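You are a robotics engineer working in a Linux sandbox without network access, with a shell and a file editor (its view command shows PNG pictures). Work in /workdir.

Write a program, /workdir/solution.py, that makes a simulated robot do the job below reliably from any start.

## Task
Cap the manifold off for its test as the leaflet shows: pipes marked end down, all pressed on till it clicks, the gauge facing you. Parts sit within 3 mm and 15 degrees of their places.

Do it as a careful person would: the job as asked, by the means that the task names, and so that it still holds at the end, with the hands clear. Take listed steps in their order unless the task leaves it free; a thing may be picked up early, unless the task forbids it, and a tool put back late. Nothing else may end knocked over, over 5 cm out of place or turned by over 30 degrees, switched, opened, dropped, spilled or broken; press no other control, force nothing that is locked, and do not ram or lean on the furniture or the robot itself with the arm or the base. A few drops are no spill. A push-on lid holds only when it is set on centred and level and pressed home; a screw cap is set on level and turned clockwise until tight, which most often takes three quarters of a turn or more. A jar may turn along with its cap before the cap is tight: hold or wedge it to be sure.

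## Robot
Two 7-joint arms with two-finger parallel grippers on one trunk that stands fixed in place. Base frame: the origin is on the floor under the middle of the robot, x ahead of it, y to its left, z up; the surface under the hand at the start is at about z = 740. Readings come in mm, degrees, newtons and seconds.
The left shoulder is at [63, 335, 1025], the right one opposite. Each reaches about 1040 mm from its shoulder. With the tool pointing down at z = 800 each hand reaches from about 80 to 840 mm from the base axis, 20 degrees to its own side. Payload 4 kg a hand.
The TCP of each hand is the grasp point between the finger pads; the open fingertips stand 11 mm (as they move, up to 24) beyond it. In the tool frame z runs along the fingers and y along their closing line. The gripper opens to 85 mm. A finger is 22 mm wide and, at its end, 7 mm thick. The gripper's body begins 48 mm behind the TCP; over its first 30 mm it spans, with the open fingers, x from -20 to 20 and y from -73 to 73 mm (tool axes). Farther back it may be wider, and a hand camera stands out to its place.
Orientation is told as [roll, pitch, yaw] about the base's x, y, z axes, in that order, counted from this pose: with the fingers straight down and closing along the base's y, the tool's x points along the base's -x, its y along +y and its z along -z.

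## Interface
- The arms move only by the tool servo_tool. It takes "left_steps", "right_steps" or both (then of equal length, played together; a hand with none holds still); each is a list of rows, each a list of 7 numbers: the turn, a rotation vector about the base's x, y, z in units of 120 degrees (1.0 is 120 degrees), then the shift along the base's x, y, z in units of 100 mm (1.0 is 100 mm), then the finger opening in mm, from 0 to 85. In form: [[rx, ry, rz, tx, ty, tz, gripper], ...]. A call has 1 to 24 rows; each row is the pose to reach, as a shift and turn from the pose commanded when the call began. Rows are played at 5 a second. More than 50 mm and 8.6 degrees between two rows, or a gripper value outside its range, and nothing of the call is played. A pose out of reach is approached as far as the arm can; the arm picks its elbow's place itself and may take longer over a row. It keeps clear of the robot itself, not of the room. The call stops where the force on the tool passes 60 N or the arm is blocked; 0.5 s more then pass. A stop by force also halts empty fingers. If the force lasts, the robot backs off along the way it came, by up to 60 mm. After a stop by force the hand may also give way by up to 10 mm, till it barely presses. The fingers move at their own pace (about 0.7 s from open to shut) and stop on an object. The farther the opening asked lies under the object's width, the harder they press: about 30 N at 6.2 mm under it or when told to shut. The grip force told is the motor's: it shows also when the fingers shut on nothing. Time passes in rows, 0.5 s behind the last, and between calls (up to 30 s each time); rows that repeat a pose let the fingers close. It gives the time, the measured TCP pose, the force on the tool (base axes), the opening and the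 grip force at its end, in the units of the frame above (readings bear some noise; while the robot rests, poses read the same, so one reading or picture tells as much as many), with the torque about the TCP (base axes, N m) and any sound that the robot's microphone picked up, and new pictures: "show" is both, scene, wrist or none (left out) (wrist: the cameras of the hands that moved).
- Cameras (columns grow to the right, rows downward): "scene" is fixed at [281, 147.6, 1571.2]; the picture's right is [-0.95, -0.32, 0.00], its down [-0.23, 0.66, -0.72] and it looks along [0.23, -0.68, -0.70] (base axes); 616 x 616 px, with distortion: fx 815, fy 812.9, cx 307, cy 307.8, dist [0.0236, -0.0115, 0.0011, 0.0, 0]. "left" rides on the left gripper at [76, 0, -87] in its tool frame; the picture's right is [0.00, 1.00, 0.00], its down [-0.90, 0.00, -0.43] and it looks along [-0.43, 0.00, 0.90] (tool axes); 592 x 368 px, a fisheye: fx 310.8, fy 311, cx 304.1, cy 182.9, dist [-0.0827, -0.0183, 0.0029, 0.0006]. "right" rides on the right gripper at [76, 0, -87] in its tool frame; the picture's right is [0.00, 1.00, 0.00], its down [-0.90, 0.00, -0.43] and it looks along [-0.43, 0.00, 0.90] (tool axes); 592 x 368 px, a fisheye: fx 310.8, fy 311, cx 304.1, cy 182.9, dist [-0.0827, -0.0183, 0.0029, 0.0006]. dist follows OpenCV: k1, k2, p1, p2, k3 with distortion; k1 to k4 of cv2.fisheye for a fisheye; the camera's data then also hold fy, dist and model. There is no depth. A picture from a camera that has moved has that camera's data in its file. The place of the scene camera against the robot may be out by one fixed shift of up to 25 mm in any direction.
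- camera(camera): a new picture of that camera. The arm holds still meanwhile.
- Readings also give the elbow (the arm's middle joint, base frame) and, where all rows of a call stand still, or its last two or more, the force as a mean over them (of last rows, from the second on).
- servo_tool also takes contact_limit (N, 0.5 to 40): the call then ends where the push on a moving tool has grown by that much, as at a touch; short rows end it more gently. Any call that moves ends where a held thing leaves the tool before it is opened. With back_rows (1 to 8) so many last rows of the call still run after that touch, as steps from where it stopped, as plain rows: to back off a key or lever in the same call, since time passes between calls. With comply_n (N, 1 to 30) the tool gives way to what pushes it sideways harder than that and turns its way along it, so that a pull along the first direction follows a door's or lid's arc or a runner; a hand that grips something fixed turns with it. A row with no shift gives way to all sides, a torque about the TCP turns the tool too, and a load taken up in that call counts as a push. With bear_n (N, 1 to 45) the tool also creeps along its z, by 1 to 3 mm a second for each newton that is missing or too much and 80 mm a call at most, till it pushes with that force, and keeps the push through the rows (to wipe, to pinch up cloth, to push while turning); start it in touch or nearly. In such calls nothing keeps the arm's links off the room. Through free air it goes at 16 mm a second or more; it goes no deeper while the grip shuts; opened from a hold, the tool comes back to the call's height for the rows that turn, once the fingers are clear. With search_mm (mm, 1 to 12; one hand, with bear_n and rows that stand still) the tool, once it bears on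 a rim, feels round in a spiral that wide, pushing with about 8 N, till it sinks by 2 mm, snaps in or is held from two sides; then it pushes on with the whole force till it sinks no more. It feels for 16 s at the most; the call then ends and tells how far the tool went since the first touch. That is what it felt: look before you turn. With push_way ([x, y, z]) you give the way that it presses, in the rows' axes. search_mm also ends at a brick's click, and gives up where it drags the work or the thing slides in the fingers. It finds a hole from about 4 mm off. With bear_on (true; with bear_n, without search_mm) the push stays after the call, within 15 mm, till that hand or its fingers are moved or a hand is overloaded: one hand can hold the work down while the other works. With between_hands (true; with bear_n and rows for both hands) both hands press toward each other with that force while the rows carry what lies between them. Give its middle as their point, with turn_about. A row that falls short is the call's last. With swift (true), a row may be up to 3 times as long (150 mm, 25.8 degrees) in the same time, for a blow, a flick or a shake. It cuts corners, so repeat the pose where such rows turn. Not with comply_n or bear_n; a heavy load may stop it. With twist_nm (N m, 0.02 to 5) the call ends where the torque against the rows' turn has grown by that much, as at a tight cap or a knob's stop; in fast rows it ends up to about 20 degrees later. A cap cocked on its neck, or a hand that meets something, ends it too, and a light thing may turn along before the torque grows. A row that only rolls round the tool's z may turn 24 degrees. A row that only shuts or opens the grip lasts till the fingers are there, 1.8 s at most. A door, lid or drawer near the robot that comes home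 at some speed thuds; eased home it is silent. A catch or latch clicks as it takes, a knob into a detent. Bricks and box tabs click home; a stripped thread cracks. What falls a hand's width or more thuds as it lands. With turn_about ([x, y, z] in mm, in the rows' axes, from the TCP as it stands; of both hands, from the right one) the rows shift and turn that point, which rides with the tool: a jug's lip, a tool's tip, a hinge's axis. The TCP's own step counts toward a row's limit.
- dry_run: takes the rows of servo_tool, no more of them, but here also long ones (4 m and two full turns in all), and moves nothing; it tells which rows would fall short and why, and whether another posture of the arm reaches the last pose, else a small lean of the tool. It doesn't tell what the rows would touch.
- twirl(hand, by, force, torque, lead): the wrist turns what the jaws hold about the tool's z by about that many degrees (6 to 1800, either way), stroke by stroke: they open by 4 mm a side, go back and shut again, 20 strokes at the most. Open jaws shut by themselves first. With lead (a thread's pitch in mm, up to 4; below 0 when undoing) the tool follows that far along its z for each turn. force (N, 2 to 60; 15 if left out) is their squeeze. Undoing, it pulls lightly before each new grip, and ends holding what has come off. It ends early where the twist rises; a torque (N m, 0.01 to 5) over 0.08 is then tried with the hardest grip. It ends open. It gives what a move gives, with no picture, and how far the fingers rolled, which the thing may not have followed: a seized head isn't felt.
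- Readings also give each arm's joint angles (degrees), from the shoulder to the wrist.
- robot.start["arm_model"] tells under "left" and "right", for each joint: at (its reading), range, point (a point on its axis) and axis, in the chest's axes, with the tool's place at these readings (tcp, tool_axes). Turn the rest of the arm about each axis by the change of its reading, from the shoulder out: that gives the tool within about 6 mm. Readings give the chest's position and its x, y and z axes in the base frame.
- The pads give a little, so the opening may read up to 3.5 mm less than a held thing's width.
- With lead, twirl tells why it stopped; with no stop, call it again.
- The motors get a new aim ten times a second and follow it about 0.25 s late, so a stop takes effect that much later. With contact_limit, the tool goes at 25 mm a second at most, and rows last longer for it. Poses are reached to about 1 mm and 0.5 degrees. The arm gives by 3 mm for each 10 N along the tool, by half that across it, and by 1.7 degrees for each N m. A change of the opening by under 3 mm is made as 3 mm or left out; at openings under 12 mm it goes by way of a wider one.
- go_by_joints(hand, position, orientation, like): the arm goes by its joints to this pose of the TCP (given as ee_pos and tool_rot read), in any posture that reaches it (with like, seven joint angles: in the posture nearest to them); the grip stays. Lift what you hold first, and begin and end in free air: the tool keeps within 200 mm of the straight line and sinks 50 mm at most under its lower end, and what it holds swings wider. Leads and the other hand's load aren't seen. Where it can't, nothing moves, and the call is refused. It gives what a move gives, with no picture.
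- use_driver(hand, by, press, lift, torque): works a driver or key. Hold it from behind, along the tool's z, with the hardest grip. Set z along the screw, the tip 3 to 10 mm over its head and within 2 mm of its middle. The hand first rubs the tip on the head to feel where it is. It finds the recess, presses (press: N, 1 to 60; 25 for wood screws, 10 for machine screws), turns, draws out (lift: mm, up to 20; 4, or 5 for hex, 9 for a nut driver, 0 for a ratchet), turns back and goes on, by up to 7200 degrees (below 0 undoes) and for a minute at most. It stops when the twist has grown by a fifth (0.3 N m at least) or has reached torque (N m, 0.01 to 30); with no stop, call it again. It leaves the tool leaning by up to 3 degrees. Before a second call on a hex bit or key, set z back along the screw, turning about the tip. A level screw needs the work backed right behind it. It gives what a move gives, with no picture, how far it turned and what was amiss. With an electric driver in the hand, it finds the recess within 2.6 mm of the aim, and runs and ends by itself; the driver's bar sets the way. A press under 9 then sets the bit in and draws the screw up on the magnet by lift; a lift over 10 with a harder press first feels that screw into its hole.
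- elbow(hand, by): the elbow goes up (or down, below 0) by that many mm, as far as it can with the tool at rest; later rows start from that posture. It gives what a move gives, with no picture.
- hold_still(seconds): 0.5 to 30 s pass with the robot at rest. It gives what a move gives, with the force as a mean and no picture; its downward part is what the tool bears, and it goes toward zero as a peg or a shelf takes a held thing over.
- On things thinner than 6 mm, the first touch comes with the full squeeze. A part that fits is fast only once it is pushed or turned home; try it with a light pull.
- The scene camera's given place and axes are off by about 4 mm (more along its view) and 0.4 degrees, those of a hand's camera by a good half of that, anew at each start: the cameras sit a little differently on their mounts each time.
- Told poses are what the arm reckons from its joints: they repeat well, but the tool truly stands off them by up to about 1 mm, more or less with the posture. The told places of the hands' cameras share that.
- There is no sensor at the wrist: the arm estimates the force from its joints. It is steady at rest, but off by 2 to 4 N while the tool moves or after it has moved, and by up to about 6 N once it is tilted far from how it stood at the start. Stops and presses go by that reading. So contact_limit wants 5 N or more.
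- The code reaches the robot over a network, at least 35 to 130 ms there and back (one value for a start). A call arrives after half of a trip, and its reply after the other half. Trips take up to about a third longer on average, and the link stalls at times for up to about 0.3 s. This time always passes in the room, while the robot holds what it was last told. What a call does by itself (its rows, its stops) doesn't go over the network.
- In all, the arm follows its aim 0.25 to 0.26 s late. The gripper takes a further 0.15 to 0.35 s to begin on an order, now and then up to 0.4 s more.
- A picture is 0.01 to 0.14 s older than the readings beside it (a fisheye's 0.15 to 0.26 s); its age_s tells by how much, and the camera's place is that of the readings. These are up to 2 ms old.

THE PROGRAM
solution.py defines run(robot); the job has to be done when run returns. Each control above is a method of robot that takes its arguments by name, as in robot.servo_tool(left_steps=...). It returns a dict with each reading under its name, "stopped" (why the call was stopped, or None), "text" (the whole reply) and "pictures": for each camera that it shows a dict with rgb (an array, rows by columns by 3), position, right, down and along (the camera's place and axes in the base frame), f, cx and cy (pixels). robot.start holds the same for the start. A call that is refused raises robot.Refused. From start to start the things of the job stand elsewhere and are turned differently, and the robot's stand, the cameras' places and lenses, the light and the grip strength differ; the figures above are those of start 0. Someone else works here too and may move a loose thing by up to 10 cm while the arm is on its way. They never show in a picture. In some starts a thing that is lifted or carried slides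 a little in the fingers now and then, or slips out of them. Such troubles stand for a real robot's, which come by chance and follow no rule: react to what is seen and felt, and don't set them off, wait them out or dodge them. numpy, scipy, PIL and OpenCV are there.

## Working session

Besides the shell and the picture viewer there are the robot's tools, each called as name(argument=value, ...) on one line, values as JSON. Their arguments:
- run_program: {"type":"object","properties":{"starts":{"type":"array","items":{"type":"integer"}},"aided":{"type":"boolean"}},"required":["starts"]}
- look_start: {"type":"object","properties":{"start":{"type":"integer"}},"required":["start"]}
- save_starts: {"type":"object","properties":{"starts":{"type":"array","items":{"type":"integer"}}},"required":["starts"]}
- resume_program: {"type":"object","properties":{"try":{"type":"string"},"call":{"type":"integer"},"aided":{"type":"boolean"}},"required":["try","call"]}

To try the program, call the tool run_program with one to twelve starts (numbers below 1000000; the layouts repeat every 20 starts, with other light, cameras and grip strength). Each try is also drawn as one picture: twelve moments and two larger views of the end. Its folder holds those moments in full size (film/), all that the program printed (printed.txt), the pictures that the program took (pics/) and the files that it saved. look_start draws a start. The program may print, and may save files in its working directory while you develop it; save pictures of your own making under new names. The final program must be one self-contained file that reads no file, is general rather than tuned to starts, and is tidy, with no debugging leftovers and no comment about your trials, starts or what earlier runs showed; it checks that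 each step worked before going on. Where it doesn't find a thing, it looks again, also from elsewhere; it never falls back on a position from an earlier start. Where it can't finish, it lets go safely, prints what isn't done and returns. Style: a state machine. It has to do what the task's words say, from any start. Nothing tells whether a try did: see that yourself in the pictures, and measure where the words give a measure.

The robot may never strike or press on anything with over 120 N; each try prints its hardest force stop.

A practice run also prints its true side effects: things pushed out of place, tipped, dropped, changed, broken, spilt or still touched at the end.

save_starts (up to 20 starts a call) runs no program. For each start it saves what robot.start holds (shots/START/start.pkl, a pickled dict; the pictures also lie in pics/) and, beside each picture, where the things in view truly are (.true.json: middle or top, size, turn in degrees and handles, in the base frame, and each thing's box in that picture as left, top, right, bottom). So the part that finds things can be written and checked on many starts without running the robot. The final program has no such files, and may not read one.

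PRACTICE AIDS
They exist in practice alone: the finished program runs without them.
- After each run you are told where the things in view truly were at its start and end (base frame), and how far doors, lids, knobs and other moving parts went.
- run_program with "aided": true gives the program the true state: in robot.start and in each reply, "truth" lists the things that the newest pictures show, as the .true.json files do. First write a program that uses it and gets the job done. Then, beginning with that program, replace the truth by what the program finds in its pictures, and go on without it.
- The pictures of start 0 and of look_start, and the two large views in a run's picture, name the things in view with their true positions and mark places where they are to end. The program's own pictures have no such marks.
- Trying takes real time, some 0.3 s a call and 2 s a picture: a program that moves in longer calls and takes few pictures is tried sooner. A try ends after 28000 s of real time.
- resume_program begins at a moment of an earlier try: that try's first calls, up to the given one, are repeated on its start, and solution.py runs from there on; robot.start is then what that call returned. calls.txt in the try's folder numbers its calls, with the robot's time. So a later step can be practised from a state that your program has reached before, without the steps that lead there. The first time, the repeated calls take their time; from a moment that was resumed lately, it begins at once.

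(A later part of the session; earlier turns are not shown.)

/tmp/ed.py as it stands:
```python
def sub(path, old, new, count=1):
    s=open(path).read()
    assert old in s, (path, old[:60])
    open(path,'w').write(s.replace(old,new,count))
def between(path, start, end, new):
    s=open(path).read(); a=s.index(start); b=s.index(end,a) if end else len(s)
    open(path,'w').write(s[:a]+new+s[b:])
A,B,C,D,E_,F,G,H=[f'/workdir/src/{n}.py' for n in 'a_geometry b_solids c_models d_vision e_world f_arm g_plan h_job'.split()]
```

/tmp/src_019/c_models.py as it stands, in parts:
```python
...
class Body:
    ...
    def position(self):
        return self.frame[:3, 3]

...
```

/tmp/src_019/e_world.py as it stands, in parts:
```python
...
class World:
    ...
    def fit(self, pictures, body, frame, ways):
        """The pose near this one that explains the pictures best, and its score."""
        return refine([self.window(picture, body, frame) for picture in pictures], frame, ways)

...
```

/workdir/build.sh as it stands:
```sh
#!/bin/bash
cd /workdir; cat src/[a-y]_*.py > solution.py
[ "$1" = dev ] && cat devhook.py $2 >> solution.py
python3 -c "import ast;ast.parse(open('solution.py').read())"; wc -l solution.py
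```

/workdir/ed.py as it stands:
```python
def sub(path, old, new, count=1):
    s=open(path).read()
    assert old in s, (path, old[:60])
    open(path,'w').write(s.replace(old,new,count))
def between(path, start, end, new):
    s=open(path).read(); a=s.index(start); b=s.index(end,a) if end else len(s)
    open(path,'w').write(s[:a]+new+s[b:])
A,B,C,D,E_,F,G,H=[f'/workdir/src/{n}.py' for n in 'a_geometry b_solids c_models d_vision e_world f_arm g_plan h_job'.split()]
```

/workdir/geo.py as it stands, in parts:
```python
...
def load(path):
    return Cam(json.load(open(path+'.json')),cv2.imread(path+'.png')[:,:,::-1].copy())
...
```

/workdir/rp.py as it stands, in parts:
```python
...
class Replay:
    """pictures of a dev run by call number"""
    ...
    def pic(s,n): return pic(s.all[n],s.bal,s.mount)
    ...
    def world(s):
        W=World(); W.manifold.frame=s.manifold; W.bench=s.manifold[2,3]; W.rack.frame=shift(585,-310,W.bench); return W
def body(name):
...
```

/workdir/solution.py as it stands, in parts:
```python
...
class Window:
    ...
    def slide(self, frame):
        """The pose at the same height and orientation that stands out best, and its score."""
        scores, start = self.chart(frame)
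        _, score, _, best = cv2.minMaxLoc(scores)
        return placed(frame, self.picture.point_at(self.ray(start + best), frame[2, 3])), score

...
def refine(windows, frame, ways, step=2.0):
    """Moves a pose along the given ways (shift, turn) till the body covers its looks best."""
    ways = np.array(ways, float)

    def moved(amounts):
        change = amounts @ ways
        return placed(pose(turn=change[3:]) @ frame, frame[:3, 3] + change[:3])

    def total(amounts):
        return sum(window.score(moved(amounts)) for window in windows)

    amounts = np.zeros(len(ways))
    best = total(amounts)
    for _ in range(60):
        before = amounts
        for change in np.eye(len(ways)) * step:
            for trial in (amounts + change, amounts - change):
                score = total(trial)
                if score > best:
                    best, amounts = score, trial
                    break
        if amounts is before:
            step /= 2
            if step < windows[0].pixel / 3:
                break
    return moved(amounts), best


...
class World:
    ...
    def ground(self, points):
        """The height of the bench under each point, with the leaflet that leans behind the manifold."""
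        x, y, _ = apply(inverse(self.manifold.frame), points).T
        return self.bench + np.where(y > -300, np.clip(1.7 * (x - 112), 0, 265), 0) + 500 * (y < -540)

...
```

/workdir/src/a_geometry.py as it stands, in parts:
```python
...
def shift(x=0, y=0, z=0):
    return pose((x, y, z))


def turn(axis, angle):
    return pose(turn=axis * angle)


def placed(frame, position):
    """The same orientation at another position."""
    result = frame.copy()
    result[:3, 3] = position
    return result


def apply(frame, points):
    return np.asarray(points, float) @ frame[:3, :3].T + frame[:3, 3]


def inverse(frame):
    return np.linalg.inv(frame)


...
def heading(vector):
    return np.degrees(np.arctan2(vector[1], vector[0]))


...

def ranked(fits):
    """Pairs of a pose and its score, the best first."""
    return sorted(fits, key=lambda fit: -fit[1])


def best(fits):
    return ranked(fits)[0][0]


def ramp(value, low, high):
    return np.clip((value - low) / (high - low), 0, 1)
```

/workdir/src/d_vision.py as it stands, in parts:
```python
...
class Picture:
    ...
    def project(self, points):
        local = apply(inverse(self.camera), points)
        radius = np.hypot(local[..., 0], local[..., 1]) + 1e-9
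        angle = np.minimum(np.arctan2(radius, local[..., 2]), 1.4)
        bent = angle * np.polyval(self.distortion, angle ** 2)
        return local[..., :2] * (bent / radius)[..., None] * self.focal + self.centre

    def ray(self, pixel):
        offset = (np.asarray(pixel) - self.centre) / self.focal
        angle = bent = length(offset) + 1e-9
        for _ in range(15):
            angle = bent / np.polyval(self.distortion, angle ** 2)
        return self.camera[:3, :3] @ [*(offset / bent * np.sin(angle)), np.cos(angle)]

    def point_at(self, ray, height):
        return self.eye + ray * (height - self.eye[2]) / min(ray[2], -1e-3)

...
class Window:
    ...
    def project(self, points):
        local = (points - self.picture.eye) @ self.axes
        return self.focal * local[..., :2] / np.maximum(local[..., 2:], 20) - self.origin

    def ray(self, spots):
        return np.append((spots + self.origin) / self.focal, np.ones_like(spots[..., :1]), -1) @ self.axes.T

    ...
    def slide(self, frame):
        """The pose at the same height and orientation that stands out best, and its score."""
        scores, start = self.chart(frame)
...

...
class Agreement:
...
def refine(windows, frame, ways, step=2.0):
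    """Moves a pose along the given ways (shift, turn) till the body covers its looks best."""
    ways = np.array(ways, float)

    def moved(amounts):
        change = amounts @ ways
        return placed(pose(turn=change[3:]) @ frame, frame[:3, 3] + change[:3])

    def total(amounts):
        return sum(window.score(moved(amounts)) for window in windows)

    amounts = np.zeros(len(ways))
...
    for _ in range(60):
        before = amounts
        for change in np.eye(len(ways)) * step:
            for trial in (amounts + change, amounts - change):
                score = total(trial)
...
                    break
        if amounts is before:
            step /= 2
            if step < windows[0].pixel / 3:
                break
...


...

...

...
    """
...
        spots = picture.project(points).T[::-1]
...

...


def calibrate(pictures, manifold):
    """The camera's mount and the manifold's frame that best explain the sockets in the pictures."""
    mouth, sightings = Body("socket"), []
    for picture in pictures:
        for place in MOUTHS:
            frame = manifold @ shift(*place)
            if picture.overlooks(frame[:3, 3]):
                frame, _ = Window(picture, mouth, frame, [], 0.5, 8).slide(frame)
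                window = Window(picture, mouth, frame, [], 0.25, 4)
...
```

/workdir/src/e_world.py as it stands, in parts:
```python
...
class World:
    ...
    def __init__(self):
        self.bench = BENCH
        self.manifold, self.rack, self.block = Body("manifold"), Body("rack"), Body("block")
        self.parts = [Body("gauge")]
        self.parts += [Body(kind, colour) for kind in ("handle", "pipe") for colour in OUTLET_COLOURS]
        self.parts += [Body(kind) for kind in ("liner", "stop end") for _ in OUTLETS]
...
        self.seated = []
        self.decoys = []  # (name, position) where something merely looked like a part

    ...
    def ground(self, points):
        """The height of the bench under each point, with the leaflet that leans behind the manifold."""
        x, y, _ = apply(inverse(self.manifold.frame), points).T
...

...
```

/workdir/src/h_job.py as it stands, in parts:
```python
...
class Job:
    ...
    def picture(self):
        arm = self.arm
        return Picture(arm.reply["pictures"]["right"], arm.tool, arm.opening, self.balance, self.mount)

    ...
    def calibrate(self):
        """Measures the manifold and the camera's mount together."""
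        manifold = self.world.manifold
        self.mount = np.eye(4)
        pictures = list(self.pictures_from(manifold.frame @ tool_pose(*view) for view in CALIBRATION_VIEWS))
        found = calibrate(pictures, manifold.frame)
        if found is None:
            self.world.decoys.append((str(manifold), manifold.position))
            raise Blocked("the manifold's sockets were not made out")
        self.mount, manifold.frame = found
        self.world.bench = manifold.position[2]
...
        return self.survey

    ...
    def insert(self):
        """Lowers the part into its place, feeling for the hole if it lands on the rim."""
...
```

```bash
cd /workdir; python3 - <<'E'
from ed import *
sub(E_,'''def ranked(fits):
    """Pairs of a pose and its score, the best first."""
    return sorted(fits, key=lambda fit: -fit[1])


def best(fits):
    return ranked(fits)[0][0]


''','')
sub(A,'''def ramp(value''','''def ranked(fits):
    """Pairs of a pose and its score, the best first."""
    return sorted(fits, key=lambda fit: -fit[1])


def best(fits):
    return ranked(fits)[0][0]


def ramp(value''')
sub(D,'''        _, score, _, best = cv2.minMaxLoc(scores)
        return placed(frame, self.picture.point_at(self.ray(start + best), frame[2, 3])), score''','''        _, score, _, peak = cv2.minMaxLoc(scores)
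        return placed(frame, self.picture.point_at(self.ray(start + peak), frame[2, 3])), score''')
sub(D,'''    best = total(amounts)
''','''    highest = total(amounts)
''')
sub(D,'''                if score > best:
                    best, amounts = score, trial''','''                if score > highest:
                    highest, amounts = score, trial''')
sub(D,'''    return moved(amounts), best
''','''    return moved(amounts), highest
''')
sub(D,'''def calibrate(pictures, manifold):''','''def leaflet_foot(pictures, manifold):
    """The frame, with y along it, of the straight edge behind the manifold where the bench turns to paper.

    If no such edge shows, the leaflet may be as near as the manifold itself.
    """
    def brightness_at(picture, points):
        spots = picture.project(points).T[::-1]
        hidden = map_coordinates(picture.usable, spots, order=0) == 0
        return np.ma.array(map_coordinates(picture.rgb[..., 2], spots, order=1), mask=hidden) / picture.brightness

    depths, fits = range(85, 260), [(manifold, 0.25)]
    grid = np.array([[(depth, y, 0) for depth in depths] for y in range(-160, 161, 16)])
    for frame in (manifold @ turn(Z, angle) for angle in range(-22, 23)):
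        profiles = np.ma.hstack([brightness_at(picture, apply(frame, grid)) for picture in pictures])
        rises = np.ma.median(profiles[3:] - profiles[:-3], axis=1).filled(0)
        fits.append((frame @ shift(depths[rises.argmax()]), rises.max()))
    return best(fits)


def calibrate(pictures, manifold):''')
sub(E_,'''        self.seated = []
''','''        self.leaflet = None  # the frame of its foot
        self.seated = []
''')
sub(E_,'''        return self.bench + np.where(y > -300, np.clip(1.7 * (x - 112), 0, 265), 0) + 500 * (y < -540)''','''        beyond = x - 112
        if self.leaflet is not None:
            beyond = np.minimum(beyond, apply(inverse(self.leaflet), points)[..., 0] + 3)
        return self.bench + np.where(y > -300, np.clip(1.8 * beyond, 0, 265), 0) + 500 * (y < -540)''')
sub(H,'''        self.world.bench = manifold.position[2]
''','''        self.world.bench = manifold.position[2]
        self.world.leaflet = leaflet_foot(pictures, manifold.frame)
''')
E
cat > /tmp/lf7.py <<'E'
import sys; sys.path.insert(0,'/workdir')
from rp import *
feet=pickle.load(open('/tmp/feet.pkl','rb'))
for run in feet:
    R=Replay(run); P=[R.pic(n) for n in [n for n,s,p in R.shots if s=='CALIBRATE'][-8:]]; t=time.time()
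    f=leaflet_foot(P,R.manifold); d=inverse(feet[run])@f; print(run[4:],d[:2,3].round(1),round(heading(d[:3,0])),round(time.time()-t,1),end='; ')
E
python3 /tmp/lf7.py
```

```text
start15 [-1.5  0. ] 0 0.3; start17 [-1.5  0. ] 0 0.3; start18 [-1.5  0. ] 0 0.3; start19 [-1.5 -0. ] 0 0.3; start22 [-1.5  0. ] 0 0.3; start23 [-1.5 -0. ] 0 0.3; start26 [-1.5  0. ] 0 0.3; start28 [-1.5  0. ] 0 0.4; start31 [-1.5  0. ] 0 0.3; start34 [-1.5 -0. ] 0 0.3; start20 [-1.5 -0. ] 0 0.3; start21 [-1.5  0. ] 0 0.3; start24 [-2.5  0. ] 0 0.3; start25 [-1.5  0. ] 0 0.3; start27 [-1.5  0. ] 0 0.3; start29 [-1.5  0. ] 0 0.3; start30 [-1.5  0. ] 0 0.3; start32 [-1.5  0. ] 0 0.2; start33 [-1.5  0. ] 0 0.3; start35 [-1.5  0. ] 0 0.3; start102 [-1.5  0. ] 0 0.3; start106 [-1.5  0. ] 0 0.2; start107 [-1.5  0. ] 0 0.2; start109 [-1.5  0. ] 0 0.3; start112 [-1.5  0. ] 0 0.3; start116 [-1.5  0. ] 0 0.3; 
```

```bash
cd /workdir; sed -i 's/W.rack.frame=shift(585,-310,W.bench); return W/W.rack.frame=shift(585,-310,W.bench); W.leaflet=leaflet_foot([s.pic(n) for n in [n for n,a,p in s.shots if a=="CALIBRATE"][-8:]],s.manifold); return W/' rp.py; ./build.sh dev; cat states.py
```

```text
1679 solution.py
import re,sys,glob
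AB=dict(FIND_MANIFOLD='F',CALIBRATE='Cal',SURVEY='Sv',LOCATE='l',GRASP='g',CARRY='c',INSERT='i',PRESS='p',SEARCH='SEARCH',RIGHT='RIGHT',PUT_DOWN='PUT',BACK_OFF='BACK',GIVE_UP='GIVEUP',FINISH='end')
for d in sorted(glob.glob(f'runs/{sys.argv[1]}_start*'),key=lambda d:int(d.split('start')[1])):
    seq=[];cur=None;n=0
    txt=open(d+'/log.txt').read()
    for l in txt.split('\n'):
        m=re.match(r'\s+(\d+) \d+',l)
        if m: n=int(m.group(1))
        m=re.match(r'([A-Z_]+) (.*)',l)
        if m and m.group(1) in AB:
            if cur is None or cur[0]!=m.group(2) or cur[1][-1]=='p' and m.group(1)=='LOCATE' and m.group(2) in('liner','stop end'): cur=[m.group(2),[],n]; seq.append(cur)
            cur[1].append(AB[m.group(1)])
    odd=[f"[{nm}@{n}: {' '.join(s)}]" for nm,s,n in seq if nm and s!=list('lgcip')]
    print(d[5:],'parts',sum(1 for x in seq if x[0]),'searches',txt.count('search_mm'),'pops',txt.count('pop'),'TRACEBACK' if 'Traceback' in txt else '',' '.join(odd))
```

run_program(starts=[36,37,38,39,40,41,42,43,44,45,46,47])

```text
start 36: the program ran to its end; ended at 650 s after 341 calls; force stops 0; side effects: none; picture: runs/021_start36/film.png
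truly, at the start (base frame, mm): white pipe liner middle [507.0, -334.0, 757.0], turned 90.0 degrees; white pipe liner middle [559.0, -334.0, 757.0], turned 90.0 degrees; white pipe liner middle [611.0, -334.0, 757.0], turned 90.0 degrees; white pipe liner middle [663.0, -334.0, 757.0], turned 90.0 degrees; red valve handle middle [441.0, -715.0, 750.0], turned -105.0 degrees; red pipe tail middle [559.0, -286.0, 789.0], turned 90.0 degrees; push-fit stop end middle [495.0, -384.0, 754.0], turned 82.0 degrees; yellow valve handle middle [480.0, -578.0, 750.0], turned -114.0 degrees; yellow pipe tail middle [663.0, -286.0, 789.0], turned 90.0 degrees; push-fit stop end middle [421.0, -556.0, 754.0], turned 85.0 degrees; green valve handle middle [564.0, -833.0, 750.0], turned -113.0 degrees; green pipe tail middle [507.0, -286.0, 789.0], turned 90.0 degrees; push-fit stop end middle [436.0, -493.0, 754.0], turned 61.0 degrees; blue valve handle middle [505.0, -731.0, 750.0], turned -61.0 degrees; blue pipe tail middle [611.0, -286.0, 789.0], turned 90.0 degrees; push-fit stop end middle [494.0, -529.0, 754.0], turned 93.0 degrees
truly, at the end (base frame, mm): white pipe liner middle [633.0, -543.0, 871.0], turned 88.0 degrees; white pipe liner middle [633.0, -653.0, 871.0], turned 90.0 degrees; white pipe liner middle [633.0, -598.0, 871.0], turned 88.0 degrees; white pipe liner middle [633.0, -488.0, 871.0], turned 93.0 degrees; red valve handle middle [583.0, -488.0, 812.0], turned -90.0 degrees; red pipe tail middle [633.0, -488.0, 839.0], turned 90.0 degrees; push-fit stop end middle [633.0, -488.0, 873.0], turned 24.0 degrees; yellow valve handle middle [583.0, -543.0, 812.0], turned -90.0 degrees; yellow pipe tail middle [633.0, -543.0, 839.0], turned 90.0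 degrees; push-fit stop end middle [633.0, -543.0, 874.0], turned 87.0 degrees; green valve handle middle [583.0, -598.0, 812.0], turned 90.0 degrees; green pipe tail middle [633.0, -598.0, 839.0], turned 91.0 degrees; push-fit stop end middle [633.0, -598.0, 873.0], turned 61.0 degrees; blue valve handle middle [583.0, -653.0, 812.0], turned -90.0 degrees; blue pipe tail middle [633.0, -653.0, 839.0], turned 90.0 degrees; push-fit stop end middle [633.0, -653.0, 873.0], turned 91.0 degrees
The manifold is capped off.

start 37: the program ran to its end; ended at 856 s after 458 calls; force stops 0; side effects: none; picture: runs/021_start37/film.png
truly, at the start (base frame, mm): white pipe liner middle [507.0, -334.0, 757.0], turned 90.0 degrees; white pipe liner middle [559.0, -334.0, 757.0], turned 90.0 degrees; white pipe liner middle [611.0, -334.0, 757.0], turned 90.0 degrees; white pipe liner middle [663.0, -334.0, 757.0], turned 90.0 degrees; red valve handle middle [507.0, -725.0, 750.0], turned -106.0 degrees; red pipe tail middle [559.0, -286.0, 789.0], turned 90.0 degrees; push-fit stop end middle [447.0, -462.0, 754.0], turned 75.0 degrees; yellow valve handle middle [490.0, -603.0, 750.0], turned -102.0 degrees; yellow pipe tail middle [663.0, -286.0, 789.0], turned 90.0 degrees; push-fit stop end middle [497.0, -395.0, 754.0], turned 101.0 degrees; green valve handle middle [425.0, -744.0, 750.0], turned -53.0 degrees; green pipe tail middle [507.0, -286.0, 789.0], turned 90.0 degrees; push-fit stop end middle [494.0, -442.0, 754.0], turned 80.0 degrees; blue valve handle middle [457.0, -662.0, 750.0], turned -108.0 degrees; blue pipe tail middle [611.0, -286.0, 789.0], turned 90.0 degrees; push-fit stop end middle [474.0, -544.0, 754.0], turned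 86.0 degrees
truly, at the end (base frame, mm): white pipe liner middle [633.0, -543.0, 871.0], turned 90.0 degrees; red valve handle middle [583.0, -488.0, 812.0], turned -90.0 degrees; red pipe tail middle [633.0, -488.0, 839.0], turned 90.0 degrees; push-fit stop end middle [633.0, -543.0, 874.0], turned 74.0 degrees; yellow valve handle middle [583.0, -543.0, 812.0], turned -90.0 degrees; yellow pipe tail middle [633.0, -543.0, 839.0], turned 90.0 degrees; push-fit stop end middle [633.0, -488.0, 874.0], turned 100.0 degrees; green valve handle middle [583.0, -598.0, 812.0], turned -90.0 degrees; green pipe tail middle [633.0, -598.0, 839.0], turned 90.0 degrees; push-fit stop end middle [633.0, -598.0, 874.0], turned 82.0 degrees; blue valve handle middle [583.0, -653.0, 812.0], turned -90.0 degrees; blue pipe tail middle [633.0, -653.0, 839.0], turned 90.0 degrees; push-fit stop end middle [633.0, -653.0, 874.0], turned -98.0 degrees; pressure gauge middle [583.0, -432.0, 838.0], turned -89.0 degrees; brown abrasive block middle [495.0, 55.0, 755.0], turned -90.0 degrees; red tape spool middle [570.0, 45.0, 754.0], turned -86.0 degrees
carry: The part has left the fingers. 
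put_down: The part has left the fingers. 
The manifold is capped off.

start 38: the program ran to its end; ended at 624 s after 346 calls; force stops 0; side effects: none; picture: runs/021_start38/film.png
truly, at the start (base frame, mm): white pipe liner middle [507.0, -334.0, 757.0], turned 90.0 degrees; white pipe liner middle [559.0, -334.0, 757.0], turned 90.0 degrees; white pipe liner middle [611.0, -334.0, 757.0], turned 90.0 degrees; white pipe liner middle [663.0, -334.0, 757.0], turned 90.0 degrees; red valve handle middle [387.0, -606.0, 750.0], turned -98.0 degrees; red pipe tail middle [559.0, -286.0, 789.0], turned 90.0 degrees; push-fit stop end middle [461.0, -377.0, 754.0], turned 107.0 degrees; yellow valve handle middle [500.0, -605.0, 750.0], turned -110.0 degrees; yellow pipe tail middle [663.0, -286.0, 789.0], turned 90.0 degrees; push-fit stop end middle [500.0, -436.0, 754.0], turned 124.0 degrees; green valve handle middle [429.0, -657.0, 750.0], turned -88.0 degrees; green pipe tail middle [507.0, -286.0, 789.0], turned 90.0 degrees; push-fit stop end middle [443.0, -534.0, 754.0], turned 119.0 degrees; blue valve handle middle [500.0, -684.0, 750.0], turned -90.0 degrees; blue pipe tail middle [611.0, -286.0, 789.0], turned 90.0 degrees; push-fit stop end middle [495.0, -542.0, 754.0], turned 87.0 degrees
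truly, at the end (base frame, mm): white pipe liner middle [633.0, -543.0, 871.0], turned 90.0 degrees; white pipe liner middle [633.0, -653.0, 871.0], turned 89.0 degrees; white pipe liner middle [633.0, -598.0, 871.0], turned 89.0 degrees; white pipe liner middle [633.0, -488.0, 871.0], turned 90.0 degrees; red valve handle middle [583.0, -488.0, 812.0], turned -90.0 degrees; red pipe tail middle [633.0, -488.0, 839.0], turned 90.0 degrees; push-fit stop end middle [633.0, -488.0, 874.0], turned 107.0 degrees; yellow valve handle middle [583.0, -543.0, 812.0], turned -90.0 degrees; yellow pipe tail middle [633.0, -543.0, 839.0], turned 90.0 degrees; push-fit stop end middle [633.0, -598.0, 874.0], turned 122.0 degrees; green valve handle middle [583.0, -598.0, 812.0], turned -90.0 degrees; green pipe tail middle [633.0, -598.0, 839.0], turned 90.0 degrees; push-fit stop end middle [633.0, -543.0, 873.0], turned 119.0 degrees; blue valve handle middle [583.0, -653.0, 812.0], turned -90.0 degrees; blue pipe tail middle [633.0, -653.0, 839.0], turned 90.0 degrees; push-fit stop end middle [633.0, -653.0, 874.0], turned 90.0 degrees
The manifold is capped off.

start 39: the program ran to its end; ended at 698 s after 365 calls; force stops 0; side effects: none; picture: runs/021_start39/film.png
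truly, at the start (base frame, mm): white pipe liner middle [507.0, -334.0, 757.0], turned 90.0 degrees; white pipe liner middle [559.0, -334.0, 757.0], turned 90.0 degrees; white pipe liner middle [611.0, -334.0, 757.0], turned 90.0 degrees; white pipe liner middle [663.0, -334.0, 757.0], turned 90.0 degrees; red valve handle middle [485.0, -711.0, 750.0], turned -123.0 degrees; red pipe tail middle [559.0, -286.0, 789.0], turned 90.0 degrees; push-fit stop end middle [419.0, -424.0, 754.0], turned 82.0 degrees; yellow valve handle middle [473.0, -624.0, 750.0], turned -79.0 degrees; yellow pipe tail middle [663.0, -286.0, 789.0], turned 90.0 degrees; push-fit stop end middle [421.0, -536.0, 754.0], turned 77.0 degrees; green valve handle middle [480.0, -811.0, 750.0], turned -112.0 degrees; green pipe tail middle [507.0, -286.0, 789.0], turned 90.0 degrees; push-fit stop end middle [502.0, -479.0, 754.0], turned 117.0 degrees; blue valve handle middle [402.0, -588.0, 750.0], turned -105.0 degrees; blue pipe tail middle [611.0, -286.0, 789.0], turned 90.0 degrees; push-fit stop end middle [471.0, -538.0, 754.0], turned 115.0 degrees
truly, at the end (base frame, mm): white pipe liner middle [633.0, -543.0, 871.0], turned 93.0 degrees; red valve handle middle [583.0, -488.0, 812.0], turned -90.0 degrees; red pipe tail middle [633.0, -488.0, 839.0], turned 90.0 degrees; push-fit stop end middle [633.0, -488.0, 873.0], turned 84.0 degrees; yellow valve handle middle [583.0, -543.0, 812.0], turned -90.0 degrees; yellow pipe tail middle [633.0, -543.0, 839.0], turned 90.0 degrees; push-fit stop end middle [633.0, -543.0, 873.0], turned 79.0 degrees; green valve handle middle [583.0, -598.0, 812.0], turned -90.0 degrees; green pipe tail middle [633.0, -598.0, 839.0], turned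 91.0 degrees; push-fit stop end middle [633.0, -653.0, 873.0], turned 118.0 degrees; blue valve handle middle [583.0, -653.0, 812.0], turned -89.0 degrees; blue pipe tail middle [633.0, -653.0, 839.0], turned -121.0 degrees; push-fit stop end middle [633.0, -598.0, 873.0], turned 117.0 degrees; pressure gauge middle [583.0, -432.0, 838.0], turned -90.0 degrees; brown abrasive block middle [495.0, 55.0, 755.0], turned -90.0 degrees; manifold leaflet middle [833.0, -489.0, 873.0], turned -100.0 degrees
The manifold is capped off.

start 40: the program ran to its end; ended at 571 s after 316 calls; force stops 0; side effects: none; picture: runs/021_start40/film.png
truly, at the start (base frame, mm): white pipe liner middle [507.0, -334.0, 757.0], turned 90.0 degrees; white pipe liner middle [559.0, -334.0, 757.0], turned 90.0 degrees; white pipe liner middle [611.0, -334.0, 757.0], turned 90.0 degrees; white pipe liner middle [663.0, -334.0, 757.0], turned 90.0 degrees; red valve handle middle [381.0, -640.0, 750.0], turned -107.0 degrees; red pipe tail middle [559.0, -286.0, 789.0], turned 90.0 degrees; push-fit stop end middle [436.0, -474.0, 754.0], turned 123.0 degrees; yellow valve handle middle [451.0, -535.0, 750.0], turned -93.0 degrees; yellow pipe tail middle [663.0, -286.0, 789.0], turned 90.0 degrees; push-fit stop end middle [478.0, -399.0, 754.0], turned 81.0 degrees; green valve handle middle [424.0, -687.0, 750.0], turned -98.0 degrees; green pipe tail middle [507.0, -286.0, 789.0], turned 90.0 degrees; push-fit stop end middle [510.0, -508.0, 754.0], turned 100.0 degrees; blue valve handle middle [449.0, -633.0, 750.0], turned -77.0 degrees; blue pipe tail middle [611.0, -286.0, 789.0], turned 90.0 degrees; push-fit stop end middle [511.0, -568.0, 754.0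], turned 72.0 degrees
truly, at the end (base frame, mm): white pipe liner middle [633.0, -543.0, 871.0], turned 94.0 degrees; white pipe liner middle [633.0, -653.0, 871.0], turned 90.0 degrees; red valve handle middle [583.0, -488.0, 812.0], turned -90.0 degrees; red pipe tail middle [633.0, -488.0, 839.0], turned 90.0 degrees; push-fit stop end middle [633.0, -543.0, 873.0], turned 123.0 degrees; yellow valve handle middle [583.0, -543.0, 812.0], turned -90.0 degrees; yellow pipe tail middle [633.0, -543.0, 839.0], turned 90.0 degrees; push-fit stop end middle [633.0, -488.0, 873.0], turned 82.0 degrees; green valve handle middle [583.0, -598.0, 812.0], turned -90.0 degrees; green pipe tail middle [633.0, -598.0, 839.0], turned 90.0 degrees; push-fit stop end middle [633.0, -598.0, 874.0], turned 98.0 degrees; blue valve handle middle [583.0, -653.0, 812.0], turned -90.0 degrees; blue pipe tail middle [633.0, -653.0, 839.0], turned 90.0 degrees; push-fit stop end middle [633.0, -653.0, 873.0], turned 72.0 degrees; pressure gauge middle [583.0, -432.0, 838.0], turned -90.0 degrees; brown abrasive block middle [495.0, 55.0, 755.0], turned -90.0 degrees
The manifold is capped off.

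start 41: the program ran to its end; ended at 559 s after 314 calls; force stops 0; side effects: none; picture: runs/021_start41/film.png
truly, at the start (base frame, mm): white pipe liner middle [507.0, -334.0, 757.0], turned 90.0 degrees; white pipe liner middle [559.0, -334.0, 757.0], turned 90.0 degrees; white pipe liner middle [611.0, -334.0, 757.0], turned 90.0 degrees; white pipe liner middle [663.0, -334.0, 757.0], turned 90.0 degrees; red valve handle middle [408.0, -693.0, 750.0], turned -89.0 degrees; red pipe tail middle [559.0, -286.0, 789.0], turned 90.0 degrees; push-fit stop end middle [397.0, -457.0, 754.0], turned 65.0 degrees; yellow valve handle middle [490.0, -614.0, 750.0], turned -99.0 degrees; yellow pipe tail middle [663.0, -286.0, 789.0], turned 90.0 degrees; push-fit stop end middle [412.0, -565.0, 754.0], turned 119.0 degrees; green valve handle middle [385.0, -648.0, 750.0], turned -67.0 degrees; green pipe tail middle [507.0, -286.0, 789.0], turned 90.0 degrees; push-fit stop end middle [477.0, -487.0, 754.0], turned 92.0 degrees; blue valve handle middle [515.0, -729.0, 750.0], turned -61.0 degrees; blue pipe tail middle [611.0, -286.0, 789.0], turned 90.0 degrees; push-fit stop end middle [478.0, -560.0, 754.0], turned 73.0 degrees
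truly, at the end (base frame, mm): white pipe liner middle [633.0, -543.0, 871.0], turned 90.0 degrees; white pipe liner middle [633.0, -653.0, 871.0], turned 92.0 degrees; white pipe liner middle [633.0, -598.0, 871.0], turned 88.0 degrees; red valve handle middle [583.0, -488.0, 812.0], turned -90.0 degrees; red pipe tail middle [633.0, -488.0, 839.0], turned 90.0 degrees; push-fit stop end middle [633.0, -488.0, 873.0], turned 62.0 degrees; yellow valve handle middle [583.0, -543.0, 812.0], turned -90.0 degrees; yellow pipe tail middle [633.0, -543.0, 839.0], turned 90.0 degrees; push-fit stop end middle [633.0, -543.0, 874.0], turned 118.0 degrees; green valve handle middle [583.0, -598.0, 812.0], turned -89.0 degrees; green pipe tail middle [633.0, -598.0, 839.0], turned 90.0 degrees; push-fit stop end middle [633.0, -598.0, 873.0], turned 90.0 degrees; blue valve handle middle [583.0, -653.0, 812.0], turned -90.0 degrees; blue pipe tail middle [633.0, -653.0, 839.0], turned 90.0 degrees; push-fit stop end middle [633.0, -653.0, 873.0], turned 72.0 degrees; pressure gauge middle [583.0, -432.0, 838.0], turned -90.0 degrees
The manifold is capped off.

start 42: the program ran to its end; ended at 628 s after 354 calls; force stops 0; side effects: none; picture: runs/021_start42/film.png
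truly, at the start (base frame, mm): white pipe liner middle [507.0, -334.0, 757.0], turned 90.0 degrees; white pipe liner middle [559.0, -334.0, 757.0], turned 90.0 degrees; white pipe liner middle [611.0, -334.0, 757.0], turned 90.0 degrees; white pipe liner middle [663.0, -334.0, 757.0], turned 90.0 degrees; red valve handle middle [425.0, -644.0, 750.0], turned -73.0 degrees; red pipe tail middle [559.0, -286.0, 789.0], turned 90.0 degrees; push-fit stop end middle [418.0, -473.0, 754.0], turned 124.0 degrees; yellow valve handle middle [508.0, -544.0, 750.0], turned -95.0 degrees; yellow pipe tail middle [663.0, -286.0, 789.0], turned 90.0 degrees; push-fit stop end middle [501.0, -398.0, 754.0], turned 122.0 degrees; green valve handle middle [482.0, -810.0, 750.0], turned -87.0 degrees; green pipe tail middle [507.0, -286.0, 789.0], turned 90.0 degrees; push-fit stop end middle [473.0, -480.0, 754.0], turned 87.0 degrees; blue valve handle middle [395.0, -543.0, 750.0], turned -53.0 degrees; blue pipe tail middle [611.0, -286.0, 789.0], turned 90.0 degrees; push-fit stop end middle [516.0, -479.0, 754.0], turned 96.0 degrees
truly, at the end (base frame, mm): white pipe liner middle [633.0, -543.0, 871.0], turned 94.0 degrees; white pipe liner middle [633.0, -653.0, 871.0], turned 90.0 degrees; red valve handle middle [583.0, -488.0, 812.0], turned -90.0 degrees; red pipe tail middle [633.0, -488.0, 839.0], turned 92.0 degrees; push-fit stop end middle [633.0, -488.0, 873.0], turned 123.0 degrees; yellow valve handle middle [583.0, -543.0, 812.0], turned -90.0 degrees; yellow pipe tail middle [633.0, -543.0, 839.0], turned 90.0 degrees; push-fit stop end middle [633.0, -543.0, 873.0], turned 121.0 degrees; green valve handle middle [583.0, -598.0, 812.0], turned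 -90.0 degrees; green pipe tail middle [633.0, -598.0, 839.0], turned 90.0 degrees; push-fit stop end middle [633.0, -598.0, 873.0], turned 88.0 degrees; blue valve handle middle [583.0, -653.0, 812.0], turned -90.0 degrees; blue pipe tail middle [633.0, -653.0, 839.0], turned 90.0 degrees; push-fit stop end middle [633.0, -653.0, 873.0], turned 95.0 degrees; pressure gauge middle [583.0, -432.0, 838.0], turned -90.0 degrees; brown abrasive block middle [495.0, 55.0, 755.0], turned -90.0 degrees
The manifold is capped off.

start 43: the program ran to its end; ended at 549 s after 305 calls; force stops 0; side effects: none; picture: runs/021_start43/film.png
truly, at the start (base frame, mm): white pipe liner middle [507.0, -334.0, 757.0], turned 90.0 degrees; white pipe liner middle [559.0, -334.0, 757.0], turned 90.0 degrees; white pipe liner middle [611.0, -334.0, 757.0], turned 90.0 degrees; white pipe liner middle [663.0, -334.0, 757.0], turned 90.0 degrees; red valve handle middle [399.0, -642.0, 750.0], turned -98.0 degrees; red pipe tail middle [559.0, -286.0, 789.0], turned 90.0 degrees; push-fit stop end middle [380.0, -482.0, 754.0], turned 111.0 degrees; yellow valve handle middle [461.0, -619.0, 750.0], turned -102.0 degrees; yellow pipe tail middle [663.0, -286.0, 789.0], turned 90.0 degrees; push-fit stop end middle [478.0, -458.0, 754.0], turned 85.0 degrees; green valve handle middle [509.0, -778.0, 750.0], turned -119.0 degrees; green pipe tail middle [507.0, -286.0, 789.0], turned 90.0 degrees; push-fit stop end middle [426.0, -542.0, 754.0], turned 110.0 degrees; blue valve handle middle [481.0, -710.0, 750.0], turned -62.0 degrees; blue pipe tail middle [611.0, -286.0, 789.0], turned 90.0 degrees; push-fit stop end middle [490.0, -509.0, 754.0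], turned 92.0 degrees
truly, at the end (base frame, mm): white pipe liner middle [633.0, -543.0, 871.0], turned 90.0 degrees; white pipe liner middle [633.0, -653.0, 871.0], turned 90.0 degrees; white pipe liner middle [633.0, -598.0, 871.0], turned 91.0 degrees; red valve handle middle [583.0, -488.0, 812.0], turned -90.0 degrees; red pipe tail middle [633.0, -488.0, 839.0], turned 90.0 degrees; push-fit stop end middle [633.0, -488.0, 874.0], turned 113.0 degrees; yellow valve handle middle [583.0, -543.0, 812.0], turned -90.0 degrees; yellow pipe tail middle [633.0, -543.0, 839.0], turned 90.0 degrees; push-fit stop end middle [633.0, -598.0, 874.0], turned 86.0 degrees; green valve handle middle [583.0, -598.0, 812.0], turned -90.0 degrees; green pipe tail middle [633.0, -598.0, 839.0], turned 90.0 degrees; push-fit stop end middle [633.0, -543.0, 874.0], turned 112.0 degrees; blue valve handle middle [583.0, -653.0, 812.0], turned -90.0 degrees; blue pipe tail middle [633.0, -653.0, 839.0], turned 90.0 degrees; push-fit stop end middle [633.0, -653.0, 874.0], turned 91.0 degrees; pressure gauge middle [583.0, -432.0, 838.0], turned -90.0 degrees
The manifold is capped off.

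start 44: the program ran to its end; ended at 669 s after 372 calls; force stops 0; side effects: none; picture: runs/021_start44/film.png
truly, at the start (base frame, mm): white pipe liner middle [507.0, -334.0, 757.0], turned 90.0 degrees; white pipe liner middle [559.0, -334.0, 757.0], turned 90.0 degrees; white pipe liner middle [611.0, -334.0, 757.0], turned 90.0 degrees; white pipe liner middle [663.0, -334.0, 757.0], turned 90.0 degrees; red valve handle middle [491.0, -720.0, 750.0], turned -97.0 degrees; red pipe tail middle [559.0, -286.0, 789.0], turned 90.0 degrees; push-fit stop end middle [417.0, -483.0, 754.0], turned 67.0 degrees; yellow valve handle middle [440.0, -618.0, 750.0], turned -118.0 degrees; yellow pipe tail middle [663.0, -286.0, 789.0], turned 90.0 degrees; push-fit stop end middle [414.0, -540.0, 754.0], turned 79.0 degrees; green valve handle middle [581.0, -837.0, 750.0], turned -56.0 degrees; green pipe tail middle [507.0, -286.0, 789.0], turned 90.0 degrees; push-fit stop end middle [507.0, -430.0, 754.0], turned 102.0 degrees; blue valve handle middle [474.0, -532.0, 750.0], turned -50.0 degrees; blue pipe tail middle [611.0, -286.0, 789.0], turned 90.0 degrees; push-fit stop end middle [483.0, -479.0, 754.0], turned 87.0 degrees
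truly, at the end (base frame, mm): white pipe liner middle [633.0, -543.0, 871.0], turned 88.0 degrees; white pipe liner middle [633.0, -653.0, 871.0], turned 90.0 degrees; red valve handle middle [583.0, -488.0, 812.0], turned -90.0 degrees; red pipe tail middle [633.0, -488.0, 839.0], turned 90.0 degrees; push-fit stop end middle [633.0, -488.0, 873.0], turned 65.0 degrees; yellow valve handle middle [583.0, -543.0, 812.0], turned -90.0 degrees; yellow pipe tail middle [633.0, -543.0, 839.0], turned 90.0 degrees; push-fit stop end middle [633.0, -543.0, 873.0], turned 80.0 degrees; green valve handle middle [583.0, -598.0, 812.0], turned -90.0 degrees; green pipe tail middle [633.0, -598.0, 839.0], turned 90.0 degrees; push-fit stop end middle [633.0, -598.0, 873.0], turned 101.0 degrees; blue valve handle middle [583.0, -653.0, 812.0], turned -90.0 degrees; blue pipe tail middle [633.0, -653.0, 839.0], turned 90.0 degrees; push-fit stop end middle [633.0, -653.0, 873.0], turned 90.0 degrees; pressure gauge middle [583.0, -432.0, 838.0], turned -90.0 degrees; brown abrasive block middle [495.0, 55.0, 755.0], turned -90.0 degrees
The manifold is capped off.

start 45: the program ran to its end; ended at 633 s after 331 calls; force stops 0; side effects: none; picture: runs/021_start45/film.png
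truly, at the start (base frame, mm): white pipe liner middle [507.0, -334.0, 757.0], turned 90.0 degrees; white pipe liner middle [559.0, -334.0, 757.0], turned 90.0 degrees; white pipe liner middle [611.0, -334.0, 757.0], turned 90.0 degrees; white pipe liner middle [663.0, -334.0, 757.0], turned 90.0 degrees; red valve handle middle [377.0, -608.0, 750.0], turned -115.0 degrees; red pipe tail middle [559.0, -286.0, 789.0], turned 90.0 degrees; push-fit stop end middle [427.0, -490.0, 754.0], turned 67.0 degrees; yellow valve handle middle [465.0, -608.0, 750.0], turned -97.0 degrees; yellow pipe tail middle [663.0, -286.0, 789.0], turned 90.0 degrees; push-fit stop end middle [503.0, -398.0, 754.0], turned 88.0 degrees; green valve handle middle [600.0, -830.0, 750.0], turned -113.0 degrees; green pipe tail middle [507.0, -286.0, 789.0], turned 90.0 degrees; push-fit stop end middle [494.0, -475.0, 754.0], turned 93.0 degrees; blue valve handle middle [486.0, -660.0, 750.0], turned -42.0 degrees; blue pipe tail middle [611.0, -286.0, 789.0], turned 90.0 degrees; push-fit stop end middle [465.0, -551.0, 754.0], turned 97.0 degrees
truly, at the end (base frame, mm): white pipe liner middle [633.0, -543.0, 871.0], turned 92.0 degrees; white pipe liner middle [634.0, -653.0, 871.0], turned 90.0 degrees; red valve handle middle [583.0, -488.0, 812.0], turned -90.0 degrees; red pipe tail middle [633.0, -488.0, 839.0], turned 90.0 degrees; push-fit stop end middle [633.0, -542.0, 874.0], turned 66.0 degrees; yellow valve handle middle [583.0, -543.0, 812.0], turned -90.0 degrees; yellow pipe tail middle [633.0, -543.0, 839.0], turned 89.0 degrees; push-fit stop end middle [633.0, -488.0, 873.0], turned 90.0 degrees; green valve handle middle [583.0, -598.0, 812.0], turned 90.0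 degrees; green pipe tail middle [633.0, -598.0, 839.0], turned 90.0 degrees; push-fit stop end middle [634.0, -653.0, 874.0], turned 93.0 degrees; blue valve handle middle [583.0, -653.0, 812.0], turned -90.0 degrees; blue pipe tail middle [633.0, -653.0, 839.0], turned 90.0 degrees; push-fit stop end middle [634.0, -598.0, 874.0], turned 95.0 degrees; pressure gauge middle [583.0, -432.0, 838.0], turned -90.0 degrees; manifold leaflet middle [833.0, -595.0, 873.0], turned -76.0 degrees
The manifold is capped off.

start 46: the program ran to its end; ended at 585 s after 331 calls; force stops 0; side effects: none; picture: runs/021_start46/film.png
truly, at the start (base frame, mm): white pipe liner middle [507.0, -334.0, 757.0], turned 90.0 degrees; white pipe liner middle [559.0, -334.0, 757.0], turned 90.0 degrees; white pipe liner middle [611.0, -334.0, 757.0], turned 90.0 degrees; white pipe liner middle [663.0, -334.0, 757.0], turned 90.0 degrees; red valve handle middle [409.0, -649.0, 750.0], turned -92.0 degrees; red pipe tail middle [559.0, -286.0, 789.0], turned 90.0 degrees; push-fit stop end middle [426.0, -392.0, 754.0], turned 98.0 degrees; yellow valve handle middle [436.0, -564.0, 750.0], turned -114.0 degrees; yellow pipe tail middle [663.0, -286.0, 789.0], turned 90.0 degrees; push-fit stop end middle [460.0, -451.0, 754.0], turned 91.0 degrees; green valve handle middle [438.0, -709.0, 750.0], turned -96.0 degrees; green pipe tail middle [507.0, -286.0, 789.0], turned 90.0 degrees; push-fit stop end middle [434.0, -506.0, 754.0], turned 88.0 degrees; blue valve handle middle [488.0, -603.0, 750.0], turned -89.0 degrees; blue pipe tail middle [611.0, -286.0, 789.0], turned 90.0 degrees; push-fit stop end middle [522.0, -529.0, 754.0], turned 90.0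 degrees
truly, at the end (base frame, mm): white pipe liner middle [633.0, -543.0, 871.0], turned 87.0 degrees; white pipe liner middle [633.0, -653.0, 871.0], turned 86.0 degrees; red valve handle middle [583.0, -488.0, 812.0], turned -90.0 degrees; red pipe tail middle [633.0, -488.0, 839.0], turned 90.0 degrees; push-fit stop end middle [633.0, -488.0, 873.0], turned 96.0 degrees; yellow valve handle middle [583.0, -543.0, 812.0], turned -90.0 degrees; yellow pipe tail middle [633.0, -543.0, 839.0], turned 90.0 degrees; push-fit stop end middle [633.0, -543.0, 874.0], turned 89.0 degrees; green valve handle middle [583.0, -598.0, 812.0], turned -90.0 degrees; green pipe tail middle [633.0, -598.0, 839.0], turned 90.0 degrees; push-fit stop end middle [633.0, -598.0, 873.0], turned 90.0 degrees; blue valve handle middle [583.0, -653.0, 812.0], turned -90.0 degrees; blue pipe tail middle [633.0, -653.0, 839.0], turned 90.0 degrees; push-fit stop end middle [633.0, -653.0, 874.0], turned 90.0 degrees; pressure gauge middle [583.0, -432.0, 838.0], turned -90.0 degrees; brown abrasive block middle [495.0, 55.0, 755.0], turned -90.0 degrees
The manifold is capped off.

start 47: the program ran to its end; ended at 656 s after 339 calls; force stops 0; side effects: none; picture: runs/021_start47/film.png
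truly, at the start (base frame, mm): white pipe liner middle [507.0, -334.0, 757.0], turned 90.0 degrees; white pipe liner middle [559.0, -334.0, 757.0], turned 90.0 degrees; white pipe liner middle [611.0, -334.0, 757.0], turned 90.0 degrees; white pipe liner middle [663.0, -334.0, 757.0], turned 90.0 degrees; red valve handle middle [419.0, -703.0, 750.0], turned -136.0 degrees; red pipe tail middle [559.0, -286.0, 789.0], turned 90.0 degrees; push-fit stop end middle [487.0, -406.0, 754.0], turned 127.0 degrees; yellow valve handle middle [435.0, -559.0, 750.0], turned -71.0 degrees; yellow pipe tail middle [663.0, -286.0, 789.0], turned 90.0 degrees; push-fit stop end middle [435.0, -471.0, 754.0], turned 85.0 degrees; green valve handle middle [571.0, -829.0, 750.0], turned -107.0 degrees; green pipe tail middle [507.0, -286.0, 789.0], turned 90.0 degrees; push-fit stop end middle [491.0, -509.0, 754.0], turned 70.0 degrees; blue valve handle middle [492.0, -646.0, 750.0], turned -72.0 degrees; blue pipe tail middle [611.0, -286.0, 789.0], turned 90.0 degrees; push-fit stop end middle [493.0, -563.0, 754.0], turned 72.0 degrees
truly, at the end (base frame, mm): white pipe liner middle [633.0, -543.0, 871.0], turned 90.0 degrees; red valve handle middle [583.0, -488.0, 812.0], turned -90.0 degrees; red pipe tail middle [633.0, -488.0, 839.0], turned 91.0 degrees; push-fit stop end middle [633.0, -488.0, 874.0], turned 126.0 degrees; yellow valve handle middle [583.0, -543.0, 812.0], turned -90.0 degrees; yellow pipe tail middle [633.0, -543.0, 839.0], turned 91.0 degrees; push-fit stop end middle [633.0, -543.0, 873.0], turned 89.0 degrees; green valve handle middle [583.0, -598.0, 812.0], turned 90.0 degrees; green pipe tail middle [633.0, -598.0, 839.0], turned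 90.0 degrees; push-fit stop end middle [634.0, -598.0, 874.0], turned 69.0 degrees; blue valve handle middle [583.0, -653.0, 812.0], turned -90.0 degrees; blue pipe tail middle [633.0, -653.0, 839.0], turned 90.0 degrees; push-fit stop end middle [633.0, -653.0, 873.0], turned 71.0 degrees; pressure gauge middle [583.0, -432.0, 838.0], turned -90.0 degrees; brown abrasive block middle [495.0, 55.0, 755.0], turned -90.0 degrees; red tape spool middle [570.0, 45.0, 754.0], turned -86.0 degrees
The manifold is capped off.
```

```bash
cd /workdir; cp -r src /tmp/src_021; python3 states.py 021; ls runs/021_start36/film | head -20
```

```text
021_start36 parts 17 searches 5 pops 1  [green handle@44: l g RIGHT PUT l g c i p]
021_start37 parts 17 searches 3 pops 0  [stop end@257: l g c BACK SEARCH l l g RIGHT PUT l g RIGHT PUT BACK SEARCH l l g RIGHT PUT l g RIGHT PUT l g c i p]
021_start38 parts 17 searches 0 pops 1  [red handle@76: l g l SEARCH l l g c i p]
021_start39 parts 17 searches 5 pops 2  [blue pipe@91: l g c i PUT l g c i p]
021_start40 parts 17 searches 3 pops 1  
021_start41 parts 17 searches 3 pops 2  
021_start42 parts 17 searches 3 pops 4  
021_start43 parts 17 searches 0 pops 2  
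021_start44 parts 17 searches 3 pops 3  [red handle@74: l g c i PUT l g c i p]
021_start45 parts 17 searches 1 pops 3  [green handle@44: l g RIGHT PUT l g c i p]
021_start46 parts 17 searches 3 pops 5  
021_start47 parts 17 searches 5 pops 0  [green handle@44: l g RIGHT PUT l g c i p]
00_0s.png
01_26s.png
02_64s.png
03_89s.png
04_112s.png
05_158s.png
06_199s.png
07_279s.png
08_348s.png
09_433s.png
10_595s.png
11_650s.png
```

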